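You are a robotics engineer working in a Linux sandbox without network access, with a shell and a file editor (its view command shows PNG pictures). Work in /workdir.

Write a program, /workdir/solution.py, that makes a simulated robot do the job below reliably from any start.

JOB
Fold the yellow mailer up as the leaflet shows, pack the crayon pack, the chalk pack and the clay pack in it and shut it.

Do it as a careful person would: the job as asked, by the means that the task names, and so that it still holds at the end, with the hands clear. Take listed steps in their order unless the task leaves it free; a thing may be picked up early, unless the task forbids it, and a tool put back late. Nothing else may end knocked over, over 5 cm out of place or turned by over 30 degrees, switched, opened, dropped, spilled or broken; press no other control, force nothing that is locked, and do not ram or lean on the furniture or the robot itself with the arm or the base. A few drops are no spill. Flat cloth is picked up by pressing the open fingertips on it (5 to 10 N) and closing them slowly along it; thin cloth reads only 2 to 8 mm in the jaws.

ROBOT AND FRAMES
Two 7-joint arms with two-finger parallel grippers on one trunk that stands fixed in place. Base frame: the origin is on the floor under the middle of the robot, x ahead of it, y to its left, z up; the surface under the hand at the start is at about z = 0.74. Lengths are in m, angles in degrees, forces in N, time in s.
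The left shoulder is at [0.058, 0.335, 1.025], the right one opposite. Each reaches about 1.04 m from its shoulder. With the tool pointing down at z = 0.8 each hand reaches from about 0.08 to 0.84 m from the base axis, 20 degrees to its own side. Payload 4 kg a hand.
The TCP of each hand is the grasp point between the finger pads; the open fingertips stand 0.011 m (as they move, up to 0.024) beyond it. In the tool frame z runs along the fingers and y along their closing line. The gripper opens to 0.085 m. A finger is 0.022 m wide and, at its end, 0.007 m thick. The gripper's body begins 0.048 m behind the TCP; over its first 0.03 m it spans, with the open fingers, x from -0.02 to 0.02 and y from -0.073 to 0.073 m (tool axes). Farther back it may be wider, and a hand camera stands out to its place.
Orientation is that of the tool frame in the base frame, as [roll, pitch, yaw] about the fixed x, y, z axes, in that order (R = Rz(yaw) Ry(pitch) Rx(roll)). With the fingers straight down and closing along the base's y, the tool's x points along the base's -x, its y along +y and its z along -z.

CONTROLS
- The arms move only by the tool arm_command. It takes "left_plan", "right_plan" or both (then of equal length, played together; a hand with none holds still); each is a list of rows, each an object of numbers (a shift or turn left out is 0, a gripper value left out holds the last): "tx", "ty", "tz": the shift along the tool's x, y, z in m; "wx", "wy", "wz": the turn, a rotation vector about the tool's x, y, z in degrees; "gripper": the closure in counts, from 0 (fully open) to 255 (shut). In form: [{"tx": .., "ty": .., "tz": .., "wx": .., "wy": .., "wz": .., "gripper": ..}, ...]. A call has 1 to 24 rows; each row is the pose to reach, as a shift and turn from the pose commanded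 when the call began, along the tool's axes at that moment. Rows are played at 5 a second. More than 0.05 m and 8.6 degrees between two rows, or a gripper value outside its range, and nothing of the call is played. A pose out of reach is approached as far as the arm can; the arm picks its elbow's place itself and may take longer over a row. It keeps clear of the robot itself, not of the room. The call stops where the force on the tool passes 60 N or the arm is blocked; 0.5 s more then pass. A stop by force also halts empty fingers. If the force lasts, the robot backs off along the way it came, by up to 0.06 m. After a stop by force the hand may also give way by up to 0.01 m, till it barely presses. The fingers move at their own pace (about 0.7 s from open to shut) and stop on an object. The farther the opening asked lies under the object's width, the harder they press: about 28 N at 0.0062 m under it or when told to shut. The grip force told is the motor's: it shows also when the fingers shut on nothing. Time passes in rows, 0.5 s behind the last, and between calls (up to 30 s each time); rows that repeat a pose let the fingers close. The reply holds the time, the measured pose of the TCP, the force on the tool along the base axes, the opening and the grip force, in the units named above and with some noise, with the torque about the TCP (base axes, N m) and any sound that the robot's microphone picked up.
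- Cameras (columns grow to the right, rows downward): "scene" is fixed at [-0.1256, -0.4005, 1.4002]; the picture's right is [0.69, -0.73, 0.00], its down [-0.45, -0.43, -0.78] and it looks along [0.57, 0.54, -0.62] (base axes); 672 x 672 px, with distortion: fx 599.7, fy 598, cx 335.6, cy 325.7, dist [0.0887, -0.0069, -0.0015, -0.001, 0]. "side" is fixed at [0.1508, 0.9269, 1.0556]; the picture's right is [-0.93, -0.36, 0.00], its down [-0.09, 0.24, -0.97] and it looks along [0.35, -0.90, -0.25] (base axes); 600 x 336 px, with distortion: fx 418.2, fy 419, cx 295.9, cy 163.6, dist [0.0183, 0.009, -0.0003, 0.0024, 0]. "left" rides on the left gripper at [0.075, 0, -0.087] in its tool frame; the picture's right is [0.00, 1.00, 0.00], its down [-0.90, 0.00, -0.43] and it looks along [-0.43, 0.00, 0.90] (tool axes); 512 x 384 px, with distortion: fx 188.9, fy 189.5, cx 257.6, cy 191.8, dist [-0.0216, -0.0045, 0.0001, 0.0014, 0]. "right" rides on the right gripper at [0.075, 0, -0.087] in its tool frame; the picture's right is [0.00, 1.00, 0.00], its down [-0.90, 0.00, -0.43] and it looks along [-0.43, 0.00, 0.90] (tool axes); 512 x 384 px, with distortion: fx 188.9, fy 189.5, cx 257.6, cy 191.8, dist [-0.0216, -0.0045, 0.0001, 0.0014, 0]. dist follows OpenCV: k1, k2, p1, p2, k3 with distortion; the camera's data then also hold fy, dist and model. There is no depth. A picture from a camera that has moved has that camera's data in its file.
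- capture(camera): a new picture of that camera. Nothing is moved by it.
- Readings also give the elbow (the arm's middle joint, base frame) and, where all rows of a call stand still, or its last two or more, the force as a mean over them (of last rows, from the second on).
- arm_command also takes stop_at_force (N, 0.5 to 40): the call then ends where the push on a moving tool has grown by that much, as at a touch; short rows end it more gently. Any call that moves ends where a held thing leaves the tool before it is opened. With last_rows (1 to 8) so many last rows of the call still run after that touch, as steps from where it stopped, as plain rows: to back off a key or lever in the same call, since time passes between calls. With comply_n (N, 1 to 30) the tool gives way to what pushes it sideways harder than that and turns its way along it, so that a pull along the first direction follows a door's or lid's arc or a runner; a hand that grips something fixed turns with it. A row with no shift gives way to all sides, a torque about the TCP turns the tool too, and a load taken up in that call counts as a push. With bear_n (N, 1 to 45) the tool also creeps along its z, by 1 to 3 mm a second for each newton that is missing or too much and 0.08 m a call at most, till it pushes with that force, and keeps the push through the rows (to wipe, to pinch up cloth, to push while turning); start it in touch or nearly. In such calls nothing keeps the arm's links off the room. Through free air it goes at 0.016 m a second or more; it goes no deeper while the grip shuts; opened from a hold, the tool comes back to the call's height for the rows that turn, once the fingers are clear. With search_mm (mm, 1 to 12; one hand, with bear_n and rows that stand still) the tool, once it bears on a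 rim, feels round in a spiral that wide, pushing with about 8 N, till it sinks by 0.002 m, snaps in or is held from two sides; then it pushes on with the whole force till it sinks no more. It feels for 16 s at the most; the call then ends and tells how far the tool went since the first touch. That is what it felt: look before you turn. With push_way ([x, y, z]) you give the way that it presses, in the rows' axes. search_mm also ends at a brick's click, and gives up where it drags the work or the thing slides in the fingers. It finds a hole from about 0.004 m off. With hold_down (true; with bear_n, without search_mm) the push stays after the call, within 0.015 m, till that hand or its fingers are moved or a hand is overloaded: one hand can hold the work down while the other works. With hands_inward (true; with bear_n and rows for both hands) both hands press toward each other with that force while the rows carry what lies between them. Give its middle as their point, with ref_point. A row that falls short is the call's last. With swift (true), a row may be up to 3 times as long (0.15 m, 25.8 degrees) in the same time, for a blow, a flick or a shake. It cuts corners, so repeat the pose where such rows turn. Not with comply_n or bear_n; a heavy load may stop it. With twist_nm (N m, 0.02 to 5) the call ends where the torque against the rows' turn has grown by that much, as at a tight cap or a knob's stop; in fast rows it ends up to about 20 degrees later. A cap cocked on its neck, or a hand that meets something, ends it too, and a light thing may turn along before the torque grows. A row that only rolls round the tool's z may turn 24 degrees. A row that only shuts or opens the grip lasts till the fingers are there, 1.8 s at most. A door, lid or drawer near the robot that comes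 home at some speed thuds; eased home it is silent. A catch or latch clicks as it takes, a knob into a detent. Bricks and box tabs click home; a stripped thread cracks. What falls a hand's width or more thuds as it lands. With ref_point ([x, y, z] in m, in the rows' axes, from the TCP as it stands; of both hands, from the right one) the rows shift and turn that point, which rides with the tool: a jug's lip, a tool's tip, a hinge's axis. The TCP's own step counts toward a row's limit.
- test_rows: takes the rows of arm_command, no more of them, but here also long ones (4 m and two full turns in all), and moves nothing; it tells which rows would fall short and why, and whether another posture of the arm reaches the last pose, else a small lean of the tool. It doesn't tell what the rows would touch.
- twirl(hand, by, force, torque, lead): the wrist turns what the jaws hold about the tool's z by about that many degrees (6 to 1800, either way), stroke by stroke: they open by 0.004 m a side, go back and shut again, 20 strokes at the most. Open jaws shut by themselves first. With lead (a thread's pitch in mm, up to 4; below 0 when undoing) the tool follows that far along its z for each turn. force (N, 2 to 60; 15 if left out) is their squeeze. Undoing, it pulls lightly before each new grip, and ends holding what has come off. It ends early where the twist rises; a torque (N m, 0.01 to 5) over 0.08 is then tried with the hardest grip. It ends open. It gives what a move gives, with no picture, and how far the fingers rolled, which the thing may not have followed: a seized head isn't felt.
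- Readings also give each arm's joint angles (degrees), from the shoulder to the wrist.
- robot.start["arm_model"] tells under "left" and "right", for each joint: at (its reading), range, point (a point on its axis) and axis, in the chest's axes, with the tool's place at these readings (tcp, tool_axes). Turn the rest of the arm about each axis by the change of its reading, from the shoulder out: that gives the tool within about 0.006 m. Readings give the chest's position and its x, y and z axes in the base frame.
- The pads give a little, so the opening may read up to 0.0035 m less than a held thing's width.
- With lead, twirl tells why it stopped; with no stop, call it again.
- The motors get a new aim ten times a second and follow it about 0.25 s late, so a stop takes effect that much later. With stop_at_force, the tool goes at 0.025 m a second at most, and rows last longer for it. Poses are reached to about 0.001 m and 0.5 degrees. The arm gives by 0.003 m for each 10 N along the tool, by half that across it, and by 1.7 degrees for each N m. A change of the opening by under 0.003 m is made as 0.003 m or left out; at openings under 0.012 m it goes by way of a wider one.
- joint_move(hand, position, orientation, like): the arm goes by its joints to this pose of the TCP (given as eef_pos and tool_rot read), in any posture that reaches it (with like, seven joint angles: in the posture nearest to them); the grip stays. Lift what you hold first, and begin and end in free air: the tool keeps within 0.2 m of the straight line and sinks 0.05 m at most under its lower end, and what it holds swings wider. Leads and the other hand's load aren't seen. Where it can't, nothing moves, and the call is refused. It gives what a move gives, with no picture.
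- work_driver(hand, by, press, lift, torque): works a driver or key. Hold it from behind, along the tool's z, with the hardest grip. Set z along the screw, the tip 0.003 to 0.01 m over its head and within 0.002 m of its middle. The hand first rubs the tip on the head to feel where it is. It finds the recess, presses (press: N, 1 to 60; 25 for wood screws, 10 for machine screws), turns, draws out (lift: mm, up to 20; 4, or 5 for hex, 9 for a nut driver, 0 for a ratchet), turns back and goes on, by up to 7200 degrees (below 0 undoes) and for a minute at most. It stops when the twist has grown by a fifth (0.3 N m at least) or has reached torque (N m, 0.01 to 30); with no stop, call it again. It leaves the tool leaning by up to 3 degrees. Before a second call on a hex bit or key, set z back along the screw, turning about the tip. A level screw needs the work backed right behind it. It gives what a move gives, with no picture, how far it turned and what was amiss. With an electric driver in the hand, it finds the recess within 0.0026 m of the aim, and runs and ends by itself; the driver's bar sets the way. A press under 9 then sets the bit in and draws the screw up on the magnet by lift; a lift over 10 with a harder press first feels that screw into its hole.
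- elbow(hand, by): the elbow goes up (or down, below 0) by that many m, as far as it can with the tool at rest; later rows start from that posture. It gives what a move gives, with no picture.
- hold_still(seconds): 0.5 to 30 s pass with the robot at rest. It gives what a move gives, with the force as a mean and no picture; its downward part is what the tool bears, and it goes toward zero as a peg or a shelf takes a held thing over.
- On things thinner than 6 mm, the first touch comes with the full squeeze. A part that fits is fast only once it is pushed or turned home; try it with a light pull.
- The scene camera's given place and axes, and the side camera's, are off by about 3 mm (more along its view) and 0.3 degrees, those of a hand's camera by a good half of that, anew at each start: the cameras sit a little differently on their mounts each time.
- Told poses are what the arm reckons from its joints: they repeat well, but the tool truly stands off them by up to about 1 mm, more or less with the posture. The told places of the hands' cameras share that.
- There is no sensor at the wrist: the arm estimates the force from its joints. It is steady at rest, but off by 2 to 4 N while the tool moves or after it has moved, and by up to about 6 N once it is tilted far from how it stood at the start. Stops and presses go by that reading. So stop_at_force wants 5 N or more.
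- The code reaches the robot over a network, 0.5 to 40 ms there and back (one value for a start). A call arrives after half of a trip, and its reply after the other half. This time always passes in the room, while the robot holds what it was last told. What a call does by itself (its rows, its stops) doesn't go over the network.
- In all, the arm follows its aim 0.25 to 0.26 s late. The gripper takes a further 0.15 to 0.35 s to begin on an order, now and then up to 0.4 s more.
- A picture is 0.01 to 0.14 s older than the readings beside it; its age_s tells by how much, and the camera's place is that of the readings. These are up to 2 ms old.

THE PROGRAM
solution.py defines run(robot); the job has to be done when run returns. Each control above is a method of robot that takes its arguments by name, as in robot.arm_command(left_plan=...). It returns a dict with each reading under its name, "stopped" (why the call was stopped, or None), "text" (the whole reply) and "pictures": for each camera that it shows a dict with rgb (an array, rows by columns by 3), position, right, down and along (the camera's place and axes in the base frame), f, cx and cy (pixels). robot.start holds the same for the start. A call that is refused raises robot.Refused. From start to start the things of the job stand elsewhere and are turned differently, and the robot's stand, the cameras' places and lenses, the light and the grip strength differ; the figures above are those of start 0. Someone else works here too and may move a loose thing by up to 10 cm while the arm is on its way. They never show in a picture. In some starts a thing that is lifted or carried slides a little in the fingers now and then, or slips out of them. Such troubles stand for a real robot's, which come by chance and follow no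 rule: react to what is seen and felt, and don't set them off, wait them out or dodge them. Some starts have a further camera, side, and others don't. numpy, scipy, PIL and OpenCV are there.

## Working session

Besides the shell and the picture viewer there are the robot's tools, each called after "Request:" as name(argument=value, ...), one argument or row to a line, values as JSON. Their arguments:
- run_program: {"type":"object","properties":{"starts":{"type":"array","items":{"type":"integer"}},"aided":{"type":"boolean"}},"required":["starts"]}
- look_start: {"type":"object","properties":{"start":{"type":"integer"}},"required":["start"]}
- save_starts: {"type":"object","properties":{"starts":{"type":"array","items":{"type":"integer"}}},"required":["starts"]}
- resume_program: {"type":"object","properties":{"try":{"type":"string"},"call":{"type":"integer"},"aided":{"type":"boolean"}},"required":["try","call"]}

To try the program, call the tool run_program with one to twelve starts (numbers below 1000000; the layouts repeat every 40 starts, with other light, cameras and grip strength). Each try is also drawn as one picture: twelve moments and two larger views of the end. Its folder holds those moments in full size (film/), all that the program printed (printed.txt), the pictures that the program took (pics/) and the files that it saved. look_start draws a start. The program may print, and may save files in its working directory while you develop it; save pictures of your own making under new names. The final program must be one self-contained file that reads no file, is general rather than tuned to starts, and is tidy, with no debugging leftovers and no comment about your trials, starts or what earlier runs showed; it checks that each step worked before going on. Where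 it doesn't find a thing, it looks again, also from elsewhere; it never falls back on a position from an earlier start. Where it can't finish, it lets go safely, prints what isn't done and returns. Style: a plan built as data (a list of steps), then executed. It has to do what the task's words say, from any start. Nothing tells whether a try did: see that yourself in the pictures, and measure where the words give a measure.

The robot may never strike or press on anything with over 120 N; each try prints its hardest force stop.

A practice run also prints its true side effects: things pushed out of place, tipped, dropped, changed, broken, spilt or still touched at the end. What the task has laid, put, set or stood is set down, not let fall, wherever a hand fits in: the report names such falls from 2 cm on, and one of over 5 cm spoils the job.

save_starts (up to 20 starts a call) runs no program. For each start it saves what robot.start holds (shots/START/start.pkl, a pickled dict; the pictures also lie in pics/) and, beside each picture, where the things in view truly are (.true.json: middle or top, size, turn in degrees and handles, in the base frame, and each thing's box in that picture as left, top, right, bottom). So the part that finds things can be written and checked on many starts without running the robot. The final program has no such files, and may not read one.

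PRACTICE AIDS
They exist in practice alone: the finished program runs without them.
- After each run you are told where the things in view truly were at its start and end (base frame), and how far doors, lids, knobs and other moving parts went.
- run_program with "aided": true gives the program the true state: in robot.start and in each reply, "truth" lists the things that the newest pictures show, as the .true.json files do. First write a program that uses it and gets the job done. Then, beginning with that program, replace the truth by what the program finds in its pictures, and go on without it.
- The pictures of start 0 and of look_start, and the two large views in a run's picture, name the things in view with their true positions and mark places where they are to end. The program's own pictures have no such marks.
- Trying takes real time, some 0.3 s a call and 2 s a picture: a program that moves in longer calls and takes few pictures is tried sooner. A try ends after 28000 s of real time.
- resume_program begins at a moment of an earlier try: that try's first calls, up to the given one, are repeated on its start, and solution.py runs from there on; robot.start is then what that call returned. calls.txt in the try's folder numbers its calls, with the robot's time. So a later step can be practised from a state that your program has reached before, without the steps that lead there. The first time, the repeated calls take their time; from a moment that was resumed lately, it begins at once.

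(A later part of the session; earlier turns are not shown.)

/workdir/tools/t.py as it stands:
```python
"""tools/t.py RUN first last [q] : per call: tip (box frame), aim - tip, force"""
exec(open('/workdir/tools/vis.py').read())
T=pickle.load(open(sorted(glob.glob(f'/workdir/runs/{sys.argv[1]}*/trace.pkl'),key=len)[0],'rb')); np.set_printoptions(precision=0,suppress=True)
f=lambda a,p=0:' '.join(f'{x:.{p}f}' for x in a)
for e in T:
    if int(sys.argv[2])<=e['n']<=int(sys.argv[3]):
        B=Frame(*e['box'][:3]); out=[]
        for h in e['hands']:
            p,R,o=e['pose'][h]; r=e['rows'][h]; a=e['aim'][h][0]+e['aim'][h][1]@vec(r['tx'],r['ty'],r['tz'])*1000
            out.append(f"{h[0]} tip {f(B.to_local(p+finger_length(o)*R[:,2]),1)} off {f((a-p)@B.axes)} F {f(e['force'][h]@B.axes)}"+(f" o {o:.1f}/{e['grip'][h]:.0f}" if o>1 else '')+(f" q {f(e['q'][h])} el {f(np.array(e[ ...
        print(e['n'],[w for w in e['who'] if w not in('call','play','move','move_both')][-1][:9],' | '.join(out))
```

```bash
cd /workdir; python3 tools/t.py 066_start107 424 445; echo; python3 tools/t.py 066_start119 484 505; cat dev/aid.py | head -120
```

```text
424 pick_pack r tip 266.4 -129.8 240.4 off 0 -1 -1 F 0 -0 -3 o 62.1/0
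426 pick_pack r tip 217.9 -53.3 143.9 off 0 -1 0 F 1 0 -2 o 62.1/0
428 pick_pack r tip 219.7 -54.6 43.9 off -0 -0 0 F 1 0 -0 o 62.1/0
430 pick_pack r tip 219.8 -54.6 38.7 off -0 -1 -0 F 1 -0 -1 o 62.1/0
431 pick_pack r tip 220.4 -54.4 20.1 off -1 -1 -0 F 1 -0 -0 o 62.1/0
432 pick_pack r tip 221.8 -54.0 16.7 off -1 -1 -0 F 1 -0 0 o 41.5/10
433 pick_pack r tip 222.2 -54.1 30.0 off -1 -1 -0 F 0 1 -2 o 38.0/0
434 pick_pack l tip -220.4 -25.1 290.0 off 0 0 0 F 2 1 -1 | r tip 220.7 -54.9 30.0 off 1 -0 -0 F 2 1 -2 o 38.0/0
435 let_go r tip 220.2 -55.0 31.4 off 0 0 0 F 2 1 -2 o 48.1/0
436 let_go r tip 209.1 -58.6 58.9 off 0 1 0 F 2 2 -3 o 48.1/0
437 let_go r tip 208.9 -58.6 230.7 off 0 0 -0 F 1 -1 -2 o 48.1/0
438 let_go l tip -220.3 -25.1 290.0 off 0 0 0 F 3 1 -1
439 let_go l tip -220.4 -25.3 320.1 off -0 0 -0 F 0 2 -2
440 let_go l tip -220.1 -25.6 319.8 off -0 0 0 F 0 1 -2
441 hover l tip -150.2 -25.1 290.3 off 0 -0 -0 F -0 2 -1 | r tip 150.0 -24.4 290.6 off -0 -0 -1 F -0 -1 -2
444 contents l tip -220.4 -24.9 290.3 off 1 -0 -0 F 1 0 -2 | r tip -0.1 -29.6 170.0 off 0 -0 0 F 0 -1 -2

484 search_pa r tip 460.2 19.6 290.4 off -0 1 -0 F 3 -1 -1
486 search_pa r tip 119.7 -129.2 289.5 off 0 -1 1 F 2 -1 1
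488 pick_pack r tip 242.8 106.8 145.3 off -1 -1 -1 F 2 0 -1 o 61.5/0
490 pick_pack r tip 240.7 103.5 44.1 off -0 -2 0 F 1 -1 1 o 61.5/0
492 pick_pack r tip 240.9 103.3 38.5 off 0 -1 -0 F 0 -1 1 o 61.5/0
493 pick_pack r tip 240.8 102.9 19.9 off 0 -1 -0 F -0 2 2 o 61.5/0
494 pick_pack r tip 242.0 102.7 16.5 off 0 -1 -0 F 2 -0 2 o 41.5/11
495 pick_pack r tip 242.3 103.4 30.0 off 0 -2 -0 F -0 -2 1 o 38.1/0
496 pick_pack l tip -219.8 -25.3 290.3 off -0 0 -0 F -1 -1 -1 | r tip 242.0 101.5 30.1 off 0 0 -0 F 1 1 0 o 38.1/0
497 let_go r tip 241.5 101.7 31.4 off 0 -0 0 F 1 1 0 o 47.9/0
498 let_go r tip 230.2 103.7 59.0 off 0 1 0 F 3 -1 0 o 47.9/0
499 let_go r tip 231.0 103.9 230.2 off -0 0 -0 F 2 -1 1 o 47.9/0
500 let_go l tip -219.7 -25.2 290.2 off -0 -0 0 F -1 -1 -1
501 let_go l tip -220.1 -25.6 320.3 off 0 0 -0 F -1 -2 -0
502 let_go l tip -220.6 -26.4 320.3 off 1 1 -0 F -0 -2 0
503 hover l tip -151.8 -20.0 289.4 off 1 1 1 F -2 -1 1 | r tip 149.4 -31.0 289.8 off -0 0 0 F 2 0 -1


# ================= PRACTICE ADD-ON (never in the final file) =================
import pickle, time, traceback, zlib, base64
np.set_printoptions(precision=1, suppress=True, linewidth=200)
AID = globals().get('AID', 'truth')   # 'truth': control by truth, 'vision': only log, 'sim': surrogate
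TRUTH, LOG, TRACE, NOW = {}, [], [], dict(step='start')
SHORT = {n: ''.join(w[0] for w in n.split()) for n in NAMES[1:]}
SHORT.update({'lid': 'lid', 'tuck flap': 'tuck'})
_call, _look, _capture, _carry, _init = Arms.call, Cell.look, Cell.capture, carry_out, Arms.__init__
CLOCK = [0]
def absorb(rep):
    CLOCK[0] += 1
    tr = rep.get('truth')
    if tr:
        for t in (tr['things'] if isinstance(tr, dict) else tr): TRUTH[t['name']] = dict(t, at=CLOCK[0], n=len(LOG))
def init(self, robot): _init(self, robot); self.calls = globals().get('FIRST_CALL', 0); absorb(robot.start)
def call(self, control, **a):
    r = _call(self, control, **a); absorb(r); self.calls += 1
    if r.get('stopped') or 'click' in r.get('text', '') or 'thud' in r.get('text', '') or 'out of reach' in r.get('text', ''):
        print(f"   [{self.calls}]", ' | '.join(l[:150] for l in r.get('text', '').split('\n') if any(k in l for k in ('stopped', 'heard', 'out of reach'))))
    if control != 'capture':
        TRACE.append(dict(n=self.calls, step=NOW['step'], who=[f.name for f in traceback.extract_stack()[-7:-1]], time=r.get('time'), text=r.get('text'), box=getattr(self, 'mailer', None) and self.mailer.state, hands=[h for h in HANDS if h + '_plan' in a], rows={h: a[h + '_plan'][-1] for h in HANDS if h + '_plan' in a},
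            aim={h: tuple(self.aim[h]) for h in HANDS}, pose={h: tuple(self.measured(h)) for h in HANDS}, force={h: self.force(h) for h in HANDS}, q={h: self.reading[h + '_joint angles'] for h in HANDS}, elbow={h: self.reading[h + '_elbow'] for h in HANDS}, grip={h: self.reading[h + '_gripper_force'] for h in HANDS} if AID != 'sim' else 0)) if AID != 'sim' else 0
    if control == 'arm_command':
        for h in HANDS: NOW['peak'] = max(NOW.get('peak', 0), np.linalg.norm(self.force(h)))
    return r
def true_state(cell, since):
    m = TRUTH['yellow mailer']; P = [[0, 0]]; Q = [m['centre'][:2]]
    for k, p in {'back wall': (0, 49), 'front wall': (0, -49), 'right outer wall': (93.4, 0), 'left outer wall': (-93.4, 0)}.items():
        t = TRUTH.get('yellow mailer ' + k)
        if t and t['at'] >= since and 'pivot' in t: P.append(p); Q.append(t['pivot'][:2])
    c = (np.array(Q) * 1000 - np.array(P) @ turn(Z, m['yaw'])[:2, :2].T).mean(0)
    f = [TRUTH['yellow mailer ' + n]['now'] if TRUTH.get('yellow mailer ' + n, {'at': -1})['at'] >= since else np.nan for n in NAMES[1:]]
    return np.array([*c, m['yaw'], *f])
def capture(self, hand):
    p = _capture(self, hand)
    LOG.append(dict(kind='pic', step=NOW['step'], hand=hand, data={**p.data, 'rgb': cv2.imencode('.png', np.asarray(p.data['rgb']))[1]}, mount=p.mount, tcp=tuple(self.measured(hand)), packs={k: TRUTH.get(k) for k in PACK_COLOURS}))
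    return p
def look(self, likely):
    before = self.mailer; t0 = CLOCK[0]; prior = before.changed(likely); q = 1; cpu = time.time()
    if AID == 'sim': self.mailer = prior; self.park(); seen = None
    elif AID == 'truth':
        self.mailer = prior; self.contents = None; self.park(); t0 = CLOCK[0]; self.pictures = [self.capture(h) for h in HANDS]; self.call('capture', camera='scene'); seen, q = track(prior, self.pictures, likely)
    else: _look(self, likely); seen = self.mailer; q = NOW['q']
    true = true_state(self, t0) if 'yellow mailer' in TRUTH else None
    LOG.append(dict(kind='look', step=NOW['step'], before=before.state, likely=dict(likely), true=true, seen=seen and seen.state, calls=self.calls))
    if AID != 'vision':
        s = np.where(np.isfinite(true), true, (seen or prior).state)
        if seen and q > 0.7 and np.abs(seen.state[:3] - true[:3]).max() < 2.5: s[:3] = seen.state[:3]
        self.mailer = Mailer(s)
    s = self.mailer.state; ref = s if true is None else np.where(np.isfinite(true), true, s)
    print(f"[{self.calls} {self.reading['time']:.0f}s F{NOW.pop('peak', 0):.0f}] {NOW['step']}:", ref[:3], ' '.join(f"{SHORT[n]}={a:.0f}" for n, a, b in zip(NAMES[1:], ref[3:], before.state[3:]) if abs(a - b) > 2.5),
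          *([f"| q{q:.2f}", (seen.state - true)[:3], ' '.join(f"{SHORT[n]}{d:+.0f}" for n, d in zip(NAMES[1:], (seen.state - true)[3:]) if abs(d) > 4)] if seen and true is not None else []), flush=True)
    if 'e pack' in NOW['step'][6:] or 'k pack' in NOW['step'] or 'n pack' in NOW['step'] or 'y pack' in NOW['step']: print('    packs', *[np.r_[self.box.to_local(1000 * np.array(t['centre'])), wrap(t['yaw'] - self.box.yaw - 90, 180), t['tilt']].round() for t in map(TRUTH.get, PACK_COLOURS) if t])
    if AID != 'sim': pickle.dump((LOG, self.table and vars(self.table)), open('log.pkl', 'wb')); dump()
def dump(): pickle.dump(TRACE, open('trace.pkl', 'wb'))
def carry_out(cell, step):
    NOW['step'] = step.name
    try: _carry(cell, step)
    except Trouble: raise
    except Exception: print('Stopped BUG', traceback.format_exc()[-900:]); raise
    finally: AID != 'sim' and dump()
Arms.call, Cell.look, Cell.capture, Arms.__init__ = call, look, capture, init
_print = print
def print(*a, **k):
    if a[0] == 'Done:': return
    if AID == 'sim' or str(a[0]).startswith('Stopped'): _print(*a, **k)
    if AID != 'sim':
        with open('log.txt', 'a') as f: _print(*a, file=f)
def resume(robot, first, last=None):
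    """Go on from a moment of an earlier try, with the step whose name begins with first."""
    cell = Cell(robot); names = [s.name for s in PLAN]; i = next(k for k, n in enumerate(names) if n.startswith(first)); j = next(k for k, n in enumerate(names) if n.startswith(last)) + 1 if last else None
    f = {}
    for s in PLAN[:i]: f.update(s.likely); cell.berth = s.arguments[0] if s.act is drag else cell.berth
    if 'SAVED' not in globals(): m = TRUTH['yellow mailer']; cell.mailer = Mailer([1000 * m['centre'][0], 1000 * m['centre'][1], m['yaw']] + [0] * 16).changed(f)
    cell.table = TableMap.__new__(TableMap); cell.table.edge = globals().get('EDGE', 230); cell.table.distance = np.full((290, 380), 99, np.float32); cell.table.distance[:, :int((globals().get('TRAY', -60) + 450) / 3)] = -9
    if 'SAVED' in globals():
        state, mounts, cell.table.edge, distance = pickle.loads(zlib.decompress(base64.b64decode(SAVED)))
        cell.mailer, cell.table.distance = Mailer(state), np.array(distance, np.float32); cell.mounts.update({h: np.array(m) for h, m in mounts.items()})
    try:
        cell.look({})
        for s in PLAN[i:j]: carry_out(cell, s)
    except Trouble as t: cell.let_go(); print('Stopped:', t)
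    return cell
if AID == 'sim':
    def survey(cell):
        m = TRUTH['yellow mailer']; cell.mailer = Mailer([1000 * m['centre'][0], 1000 * m['centre'][1], m['yaw']] + [0] * 16)
    def find(self, name, pictures): t = TRUTH[name]; return [Pack(Frame(1000 * t['centre'][0], 1000 * t['centre'][1], t['yaw'] + 90), 5, 0)]
    Cell.find = find; Cell.capture = lambda s, h: None
_contents = contents
def contents(cell):
    new = cell.contents is None; r = _contents(cell)
    if new: print('    in box', {k[:3]: round(v) for k, v in r.items()})
    return r
_track = track
def track(*a): r = _track(*a); NOW['q'] = r[1]; return r
```

```bash
cd /workdir; python3 tools/t.py 066_start119 250 290; cat v/slid.py; ls runs | tail -15
```

```text
250 roll_side l tip -28.8 -34.0 133.3 off 1 2 -1 F 1 -0 -0
251 hover l tip -150.6 -19.6 290.5 off -0 1 -0 F 1 -1 0 | r tip 147.5 -31.7 289.3 off 1 0 1 F 0 -1 -0
254 pinch_ear l tip -89.5 -2.3 65.3 off -0 3 -0 F -0 -1 1 o 22.1/0
255 pinch_ear l tip -90.0 -1.9 21.0 off 0 2 -0 F -1 -1 1 o 22.1/0
256 pinch_ear l tip -90.5 -1.8 21.7 off 1 2 -1 F -1 -1 1 o 2.7/29
257 pinch_ear l tip -89.6 -1.0 20.4 off -0 1 -9 F -0 -4 18 o 2.7/28
258 pinch_ear l tip -87.4 -0.8 19.5 off -3 1 -13 F 2 -7 28 o 3.1/27
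259 pinch_ear l tip -83.4 -0.7 17.7 off -6 1 -16 F 7 -6 35 o 3.7/28
260 pinch_ear l tip -91.0 -0.0 4.8 off 1 0 -8 F -3 1 16 o 3.1/27
261 lock_side r tip 177.8 -18.8 83.6 off 1 0 1 F 3 -1 1 o 52.4/0
262 lock_side r tip 128.1 -12.6 47.9 off -0 1 2 F 4 -2 -1 o 52.4/0
263 lock_side r tip 79.0 -11.8 52.2 off -0 -0 1 F 2 -2 -0 o 40.5/0
264 lock_side r tip 74.7 -12.9 25.2 off 2 1 -10 F 2 -4 1 o 35.7/0
265 let_go l tip -90.9 0.2 4.4 off -0 0 1 F -1 -0 2 o 12.9/0
266 let_go l tip -91.2 -5.0 34.2 off -0 0 0 F -1 -0 0 o 12.9/0
267 let_go l tip -90.1 -4.7 225.9 off -1 -0 0 F 1 -2 -1 o 12.9/0
268 let_go r tip 75.0 -12.9 26.2 off -0 -0 0 F 2 -3 1 o 44.9/0
269 let_go r tip 76.5 -16.0 56.2 off 0 -0 -0 F 1 -0 0 o 44.9/0
270 let_go r tip 75.6 -16.7 227.4 off 1 0 1 F 2 -3 2 o 44.9/0
271 hover l tip -149.1 -17.7 289.8 off -2 -0 0 F -1 -1 -0 | r tip 147.2 -32.1 290.3 off 2 0 -0 F 2 -2 1
274 shift_box l tip -258.9 -25.4 290.4 off -1 0 -0 F 0 0 -0
275 shift_box r tip 31.6 -71.1 73.1 off 1 -0 -0 F 1 -4 0 o 25.8/0
276 shift_box r tip 31.2 -61.5 41.8 off 1 0 -0 F -0 -1 0 o 3.1/28
277 shift_box r tip 19.9 -111.5 42.3 off 1 -0 -1 F 2 -1 -1 o 2.7/28
278 shift_box r tip 31.0 -71.8 72.7 off 1 1 0 F 2 -1 -2 o 25.8/0
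279 shift_box r tip 108.4 -40.1 270.5 off 2 0 -0 F 1 -2 0
280 hover l tip -148.7 -23.9 289.8 off -1 -1 0 F -0 -2 -2 | r tip 148.5 -25.2 290.6 off 1 0 -1 F 1 -1 -1
283 pinch_ear l tip -89.6 0.2 64.3 off -1 0 1 F -0 -1 -0 o 22.1/0
284 pinch_ear l tip -90.0 0.3 20.0 off -0 0 1 F -1 -0 1 o 22.1/0
285 pinch_ear l tip -89.9 0.2 21.0 off -0 0 -0 F -1 -1 1 o 3.1/28
286 pinch_ear l tip -87.9 0.5 19.9 off -2 0 -8 F 1 -6 20 o 3.1/28
287 pinch_ear l tip -89.3 1.1 14.0 off -1 -0 -7 F -1 -3 18 o 3.1/28
288 pinch_ear l tip -90.4 1.0 6.7 off 0 -0 -5 F -2 -3 13 o 3.1/29
289 lock_side r tip 177.8 -18.2 85.5 off 1 -0 -1 F 3 -2 -0 o 52.0/0
290 lock_side r tip 126.1 -12.8 49.4 off 2 1 0 F 3 0 -0 o 52.0/1
exec(open('/workdir/tools/vis.py').read())
exec(''.join(open(f).read() for f in sorted(glob.glob('/workdir/src/[4-9]*.py'))))
import os
def cases():
  for d in sorted(glob.glob('/workdir/runs/06[36]*')):
    L,_=pickle.load(open(d+'/log.pkl','rb')); box=None
    for e in L:
        if e['kind']=='look': box=Frame(*e['seen'][:3]); true=e['true']
        elif e['step'].startswith('pack the') and e['hand']=='right':
            p,R,o=e['tcp']; tip=box.to_local(p+finger_length(0)*R[:,2])
            if abs(tip[1]+67)<8 and abs(tip[0])<20 and 80<tip[2]<100:
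                name=e['step'][9:]; t=e['packs'][name]
                yield d[-3:].strip('t'),name,box,e,tip,box.to_local(1000*np.array(t['centre'])),t
if __name__=='__main__':
  rows={}
  for r,name,box,e,tip,c,t in cases():
    P=pic(e); patches=colour_patches(P,name); u=np.round(tip[0]/10.5)*10.5 if name!='clay pack' else tip[0]
    unslid=PACK_CORNERS+(u,-70,85-GRIP_HEIGHT)
    slid,mis=fit_corners(P,patches[0],lambda s: box.to_base(unslid+(0,*s)),[0,0])
    rows.setdefault(name,[]).append(f"{r}:{c[1]+70:+.0f}/{slid[0]:+.0f}"+(f"(t{t['tilt']:.0f})" if t['tilt']>2 else ''))
  for n,v in rows.items(): print(n,'true/est',*v)
063_start54
064_start52
065_start41
066_start100
066_start107
066_start110
066_start113
066_start119
066_start80
066_start82
066_start84
066_start88
066_start95
066_start96
066_start97
```

```bash
cd /workdir; python3 v/slid.py
```

```text
crayon pack true/est 41:-3/-3 43:+1/-1 46:-0/-0 47:-1/-0 49:-5/-6 50:-2/-3 51:+1/+1 52:+1/-0 53:-1/-1 54:-2/-2 100:-3/-3 107:+0/-1 110:-2/-3 113:+2/+2 119:+1/-2 80:-1/-2 82:-4/-4 88:-2/-2 95:+1/+1 96:+0/+0 97:-3/-3
chalk pack true/est 41:-3/-2 43:-1/-1 46:+0/-1 47:+0/+1 49:-5/-3 50:-1/-3 51:+1/+3 52:+1/-2 53:+0/-1 54:-2/-2 100:-1/-7 107:-2/+2 110:-2/+0 113:+0/+2 119:+2/+2 80:-1/-0 82:-4/-2 88:-1/-2 95:+2/+3 96:+1/+1 97:-1/-2
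clay pack true/est 41:-2/-0 43:+1/-1 46:-1/-2 47:-2/-0 49:-4/-2 50:+0/+0 51:+2/+3 52:+0/-2 53:+0/-0 54:-3/-2 100:-1/-3 107:-2/+1 110:-2/+0 113:+1/+3 119:-1/-1 80:-0/-1 82:-4/-2 88:-1/-2 95:-0/+1 96:-2/+0 97:-2/-2
```

```bash
cd /workdir; cat tools/sub.py; rm -rf src_066; cp -r src src_066; python3 tools/t.py 066_start84 236 252; python3 tools/t.py 066_start80 236 252 | grep roll; grep -h -E "roll the|crease the (left|right)" runs/066*/log.txt | cut -c1-150 | head -60
```

```text
def sub(f,a,b,n=1):
    f=f if '/' in f else __import__('glob').glob(f'/workdir/src/{f}*.py')[0]
    s=open(f).read(); assert a in s,(f,a); assert n==0 or s.count(a)==n,(f,a,s.count(a)); open(f,'w').write(s.replace(a,b))
236 hold l tip -27.5 -6.4 10.7 off -0 -1 -0 F 0 -1 4
237 hold l tip -27.7 -6.1 4.4 off -2 -4 -10 F 5 -0 26
238 hold l tip -27.6 -6.0 4.3 off 3 -6 -18 F -6 -2 42
239 hold l tip -27.6 -6.1 4.4 off -1 -6 -17 F 2 -0 42
240 roll_side r tip 236.5 -13.1 5.8 off -1 1 0 F -1 0 -2
241 roll_side r tip 185.7 -10.0 39.9 off -13 -2 -21 F 34 -4 42
242 roll_side r tip 81.6 -14.1 75.2 off -0 2 0 F -0 1 -0
243 roll_side r tip 74.0 -13.0 57.6 off 0 1 -2 F -1 2 1
244 roll_side r tip 118.6 -12.7 41.7 off -1 1 -0 F -1 2 -2
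245 roll_side r tip 170.3 -13.1 109.7 off -0 1 0 F 0 2 -2
246 roll_side l tip -27.9 -31.0 133.1 off 0 -1 -0 F 0 -0 1
247 hover l tip -150.3 -25.9 290.4 off 1 -1 -0 F 1 -3 1 | r tip 150.2 -23.1 289.7 off 0 -0 0 F -1 1 0
250 hold_floo l tip -28.9 -30.3 133.0 off 1 -2 -0 F 1 -2 3 | r tip 190.4 -50.4 152.2 off -0 0 0 F 1 2 -1
251 hold l tip -28.0 -6.6 10.3 off 0 -1 0 F -1 -3 2
252 hold l tip -28.6 -6.9 4.4 off -1 -4 -10 F 1 -3 25
243 roll_side r tip 236.5 -12.5 5.4 off -0 0 1 F -1 -1 2
244 roll_side r tip 173.8 -12.2 18.7 off -1 0 0 F 5 1 2
245 roll_side r tip 82.3 -12.1 74.9 off -1 0 1 F 5 -0 -0
246 roll_side r tip 71.3 -12.1 62.0 off 3 0 -6 F -0 -1 8
247 roll_side r tip 119.5 -11.6 52.3 off -2 -0 -11 F 10 -4 20
248 roll_side r tip 170.3 -11.4 109.3 off -0 -1 1 F 0 0 0
249 roll_side l tip -27.7 -31.9 132.6 off -0 -0 0 F -1 2 -2
[45 56s F35] crease the right inner wall: [322.  235.2 -93. ] riw=21 | q0.98 [-0.8 -0.2  0.2] 
[66 81s F32] crease the left inner wall: [321.8 234.2 -93. ] liw=20 | q0.98 [-1.1 -0.5  0.3] 
[246 364s F37] roll the right side over: [447.  248.9 -95. ] fw=72 bw=70 rfe=73 rbe=82 row=47 rwt=63 riw=2 lfe=94 | q0.93 [0.1 0.6 0.4] rfe+15 rbe+9 r
[288 438s F34] roll the left side over: [444.  248.9 -95. ] fw=90 lid=0 riw=85 low=43 lwt=56 liw=25 | q0.91 [-0.6 -1.5  0.2] fw-5
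[45 70s F35] crease the right inner wall: [382.8 251.8 -98. ] riw=21 | q0.98 [-0.2  0.5  0. ] 
[67 95s F29] crease the left inner wall: [382.6 251.4 -98. ] riw=21 liw=19 | q0.97 [-0.3  0.1  0.1] 
[230 358s F38] roll the right side over: [436.8 241.3 -94. ] bw=71 rfe=93 rbe=72 row=47 rwt=54 lfe=94 | q0.95 [ 0.2  0.4 -0.1] rfe-6 rbe+20
[271 428s F30] roll the left side over: [436.7 240.9 -95. ] fw=91 lid=0 rfe=89 rbe=90 rwt=94 lfe=86 low=42 lwt=58 liw=23 | q0.90 [-1.4 -0.7 -0.6] fw-9
[45 73s F33] crease the right inner wall: [388.  282.2 -95. ] riw=20 | q0.98 [-0.8 -0.1  0.1] 
[67 98s F31] crease the left inner wall: [388. 282. -95.] liw=18 | q0.97 [-0.3 -0.9  0.2] 
[234 363s F36] roll the right side over: [462.  274.9 -95. ] fw=70 bw=69 rfe=73 row=48 rwt=60 riw=2 lfe=94 | q0.94 [-0.3 -0.3  0.4] rfe+25 rwt-10 riw+
[274 432s F33] roll the left side over: [461.2 273.9 -95. ] fw=91 lid=0 rfe=89 rbe=90 rwt=94 riw=85 low=42 lwt=55 liw=24 | q0.85 [-3.1 -0.6 -0.8] fw-9
[45 58s F35] crease the right inner wall: [414.6 217.6 -97. ] riw=21 | q0.99 [-0.8  0.2  0.5] 
[66 84s F29] crease the left inner wall: [414.6 217.4 -97. ] liw=20 | q0.98 [-0.6  0.4  0.5] 
[229 352s F38] roll the right side over: [446.3 217.3 -95. ] fw=72 rfe=73 rbe=90 row=47 rwt=54 lfe=94 | q0.95 [-0.1 -0.3  0.2] rfe+15 riw+5 lfe-6
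[270 424s F37] roll the left side over: [444.9 217.  -96. ] fw=91 rwt=94 low=43 lwt=57 liw=24 | q0.88 [-2.3 -0.4 -0.3] fw-9 liw+4
[53 65s F33] crease the right inner wall: [395.6 251.  -96. ] riw=20 lwt=-0 liw=0 | q0.98 [-1.3  0.3  0.3] 
[74 91s F27] crease the left inner wall: [396.  250.4 -96. ] low=-0 lwt=1 liw=19 | q0.98 [-1.2  0.6  0.4] 
[239 359s F43] roll the right side over: [456.7 252.2 -92. ] lid=1 rfe=92 row=5 riw=44 lfe=94 | q0.96 [-0.5  0.2 -0.5] rfe-5 rwt+22 riw-23 lfe-4
[253 387s F40] roll the right side over: [456.7 252.2 -92. ] bw=70 lid=1 rfe=91 rbe=73 row=42 rwt=61 riw=18 lfe=94 | q0.94 [-0.6  0.2 -0.4] rfe-5 rbe+
[322 507s F39] roll the left side over: [459.7 240.5 -96. ] fw=91 lid=0 rfe=89 rbe=90 riw=85 low=42 lwt=56 liw=24 | q0.89 [-2.1 -0.2 -0. ] fw-9 lid+5
[53 64s F32] crease the right inner wall: [371.8 214.  -94. ] riw=21 | q0.99 [-1.2  0.1 -0.5] 
[74 90s F33] crease the left inner wall: [371.4 213.2 -94. ] liw=20 | q0.98 [-0.8  0.4 -0.5] 
[252 376s F33] roll the right side over: [448.3 224.9 -95. ] fw=69 bw=70 rbe=73 row=48 rwt=61 riw=3 lfe=94 | q0.90 [-0.5 -0.3  0.4] rbe+19 rwt-11 riw+
[292 443s F36] roll the left side over: [448.  225.1 -94. ] fw=90 lid=0 rbe=90 rwt=94 riw=85 low=42 lwt=56 liw=24 | q0.91 [-1.3 -1.  -0.7] fw-8 lid+5
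[45 51s F34] crease the right inner wall: [338. 190. -95.] riw=21 | q0.98 [-0.2  1.  -0.4] riw-4
[66 76s F31] crease the left inner wall: [337.8 189.2 -95. ] riw=21 liw=19 | q0.97 [-0.8  0.1 -0.3] riw-4
[243 355s F42] roll the right side over: [449.  217.3 -95. ] fw=71 bw=72 rbe=73 row=48 rwt=59 riw=5 lfe=94 | q0.91 [-0.   0.3  0.1] rbe+20 rwt-10 riw+
[285 428s F37] roll the left side over: [448.  217.7 -95. ] fw=90 lid=0 rfe=89 rbe=90 riw=85 low=43 lwt=57 liw=23 | q0.89 [-2.7  0.2 -0.6] fw-9
[45 69s F34] crease the right inner wall: [368.6 305.  -93. ] riw=18 | q0.98 [-1.   0.5 -0. ] 
[67 96s F25] crease the left inner wall: [368.6 304.2 -93. ] riw=18 liw=19 | q0.98 [-1.6 -0.4  0. ] 
[249 385s F54] roll the right side over: [429.8 310.9 -94. ] rwt=-1 riw=42 lfe=94 | q0.94 [-1.7 -1.3 -0.6] rwt+22 riw-22
[263 413s F40] roll the right side over: [429.1 310.9 -94. ] rfe=73 rbe=78 row=44 rwt=2 riw=59 lfe=94 | q0.85 [-0.5 -1.3 -0.3] rfe+14 rbe+16 row-5 rwt
Stopped: 'lock the right side' didn't work in 4 attempts. Not done: lock the right side; roll the left side over; lock the left side; press the sides'
[45 56s F34] crease the right inner wall: [379. 213. -94.] riw=21 | q0.99 [ 0.1  0.3 -0.8] 
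[66 80s F34] crease the left inner wall: [379.  212.2 -94. ] liw=20 | q0.99 [ 0.1  0.4 -0.7] 
[245 362s F36] roll the right side over: [446.8 217.3 -94. ] fw=72 bw=72 rfe=82 rbe=76 row=47 rwt=59 riw=5 lfe=94 | q0.91 [ 0.8 -0.1 -0.9] rfe+7 rbe+1
[286 432s F38] roll the left side over: [446.7 217.2 -95. ] fw=91 rbe=90 rwt=94 lfe=86 low=40 lwt=56 liw=24 | q0.92 [-0.3 -1.3 -0.6] fw-5 lwt-6 liw+5
[45 74s F31] crease the right inner wall: [445.6 230.  -92. ] riw=19 | q0.99 [-1.2  0.4 -0.6] 
[67 100s F30] crease the left inner wall: [445.2 229.  -92. ] liw=20 | q0.98 [-0.9  0.5 -0.5] 
[238 373s F35] roll the right side over: [446.7 234.9 -95. ] fw=69 bw=72 rbe=73 row=48 rwt=64 riw=1 lfe=94 lbe=93 | q0.95 [-0.8  0.2  0.4] rbe+19 rwt-
[278 441s F33] roll the left side over: [445.7 233.9 -95. ] fw=89 rfe=89 rbe=90 rwt=94 low=42 lwt=56 liw=23 | q0.88 [-3.5  0.4 -1. ] fw-8 liw+5
[45 55s F39] crease the right inner wall: [415. 214. -95.] riw=21 | q0.98 [-0.9 -0.2  0.2] 
[66 81s F28] crease the left inner wall: [415. 213. -95.] liw=21 | q0.98 [-1.   0.1  0.3] 
[228 343s F40] roll the right side over: [446.  217.6 -95. ] bw=73 rbe=72 row=46 rwt=54 | q0.96 [ 0.1 -0.2  0. ] rbe+18
[270 414s F36] roll the left side over: [446.  217.9 -95. ] fw=91 rwt=94 riw=85 lfe=87 low=43 lwt=56 liw=24 | q0.90 [-2.6 -0.7 -0.7] fw-9 lwt-5 liw+5
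[45 51s F37] crease the right inner wall: [412.2 210.8 -93. ] riw=20 | q0.97 [-1.   0.4  0.4] rfe-4 riw-6
[66 78s F26] crease the left inner wall: [412. 210. -93.] rfe=0 rbe=0 riw=20 lfe=0 lbe=0 low=-0 liw=19 | q0.98 [-1.6 -1.2  0.5] riw-5
[247 365s F43] roll the right side over: [447.7 217.9 -95. ] bw=73 rfe=93 rbe=73 row=47 rwt=59 riw=6 lfe=94 | q0.96 [-0.7 -0.4  0.1] rfe-6 rbe+22 rwt-
[288 435s F34] roll the left side over: [448.7 217.2 -96. ] fw=89 rfe=89 rbe=90 rlw=1 rwt=94 low=42 lwt=56 liw=24 | q0.86 [-2.2 -0.1  0.2] fw-8
```

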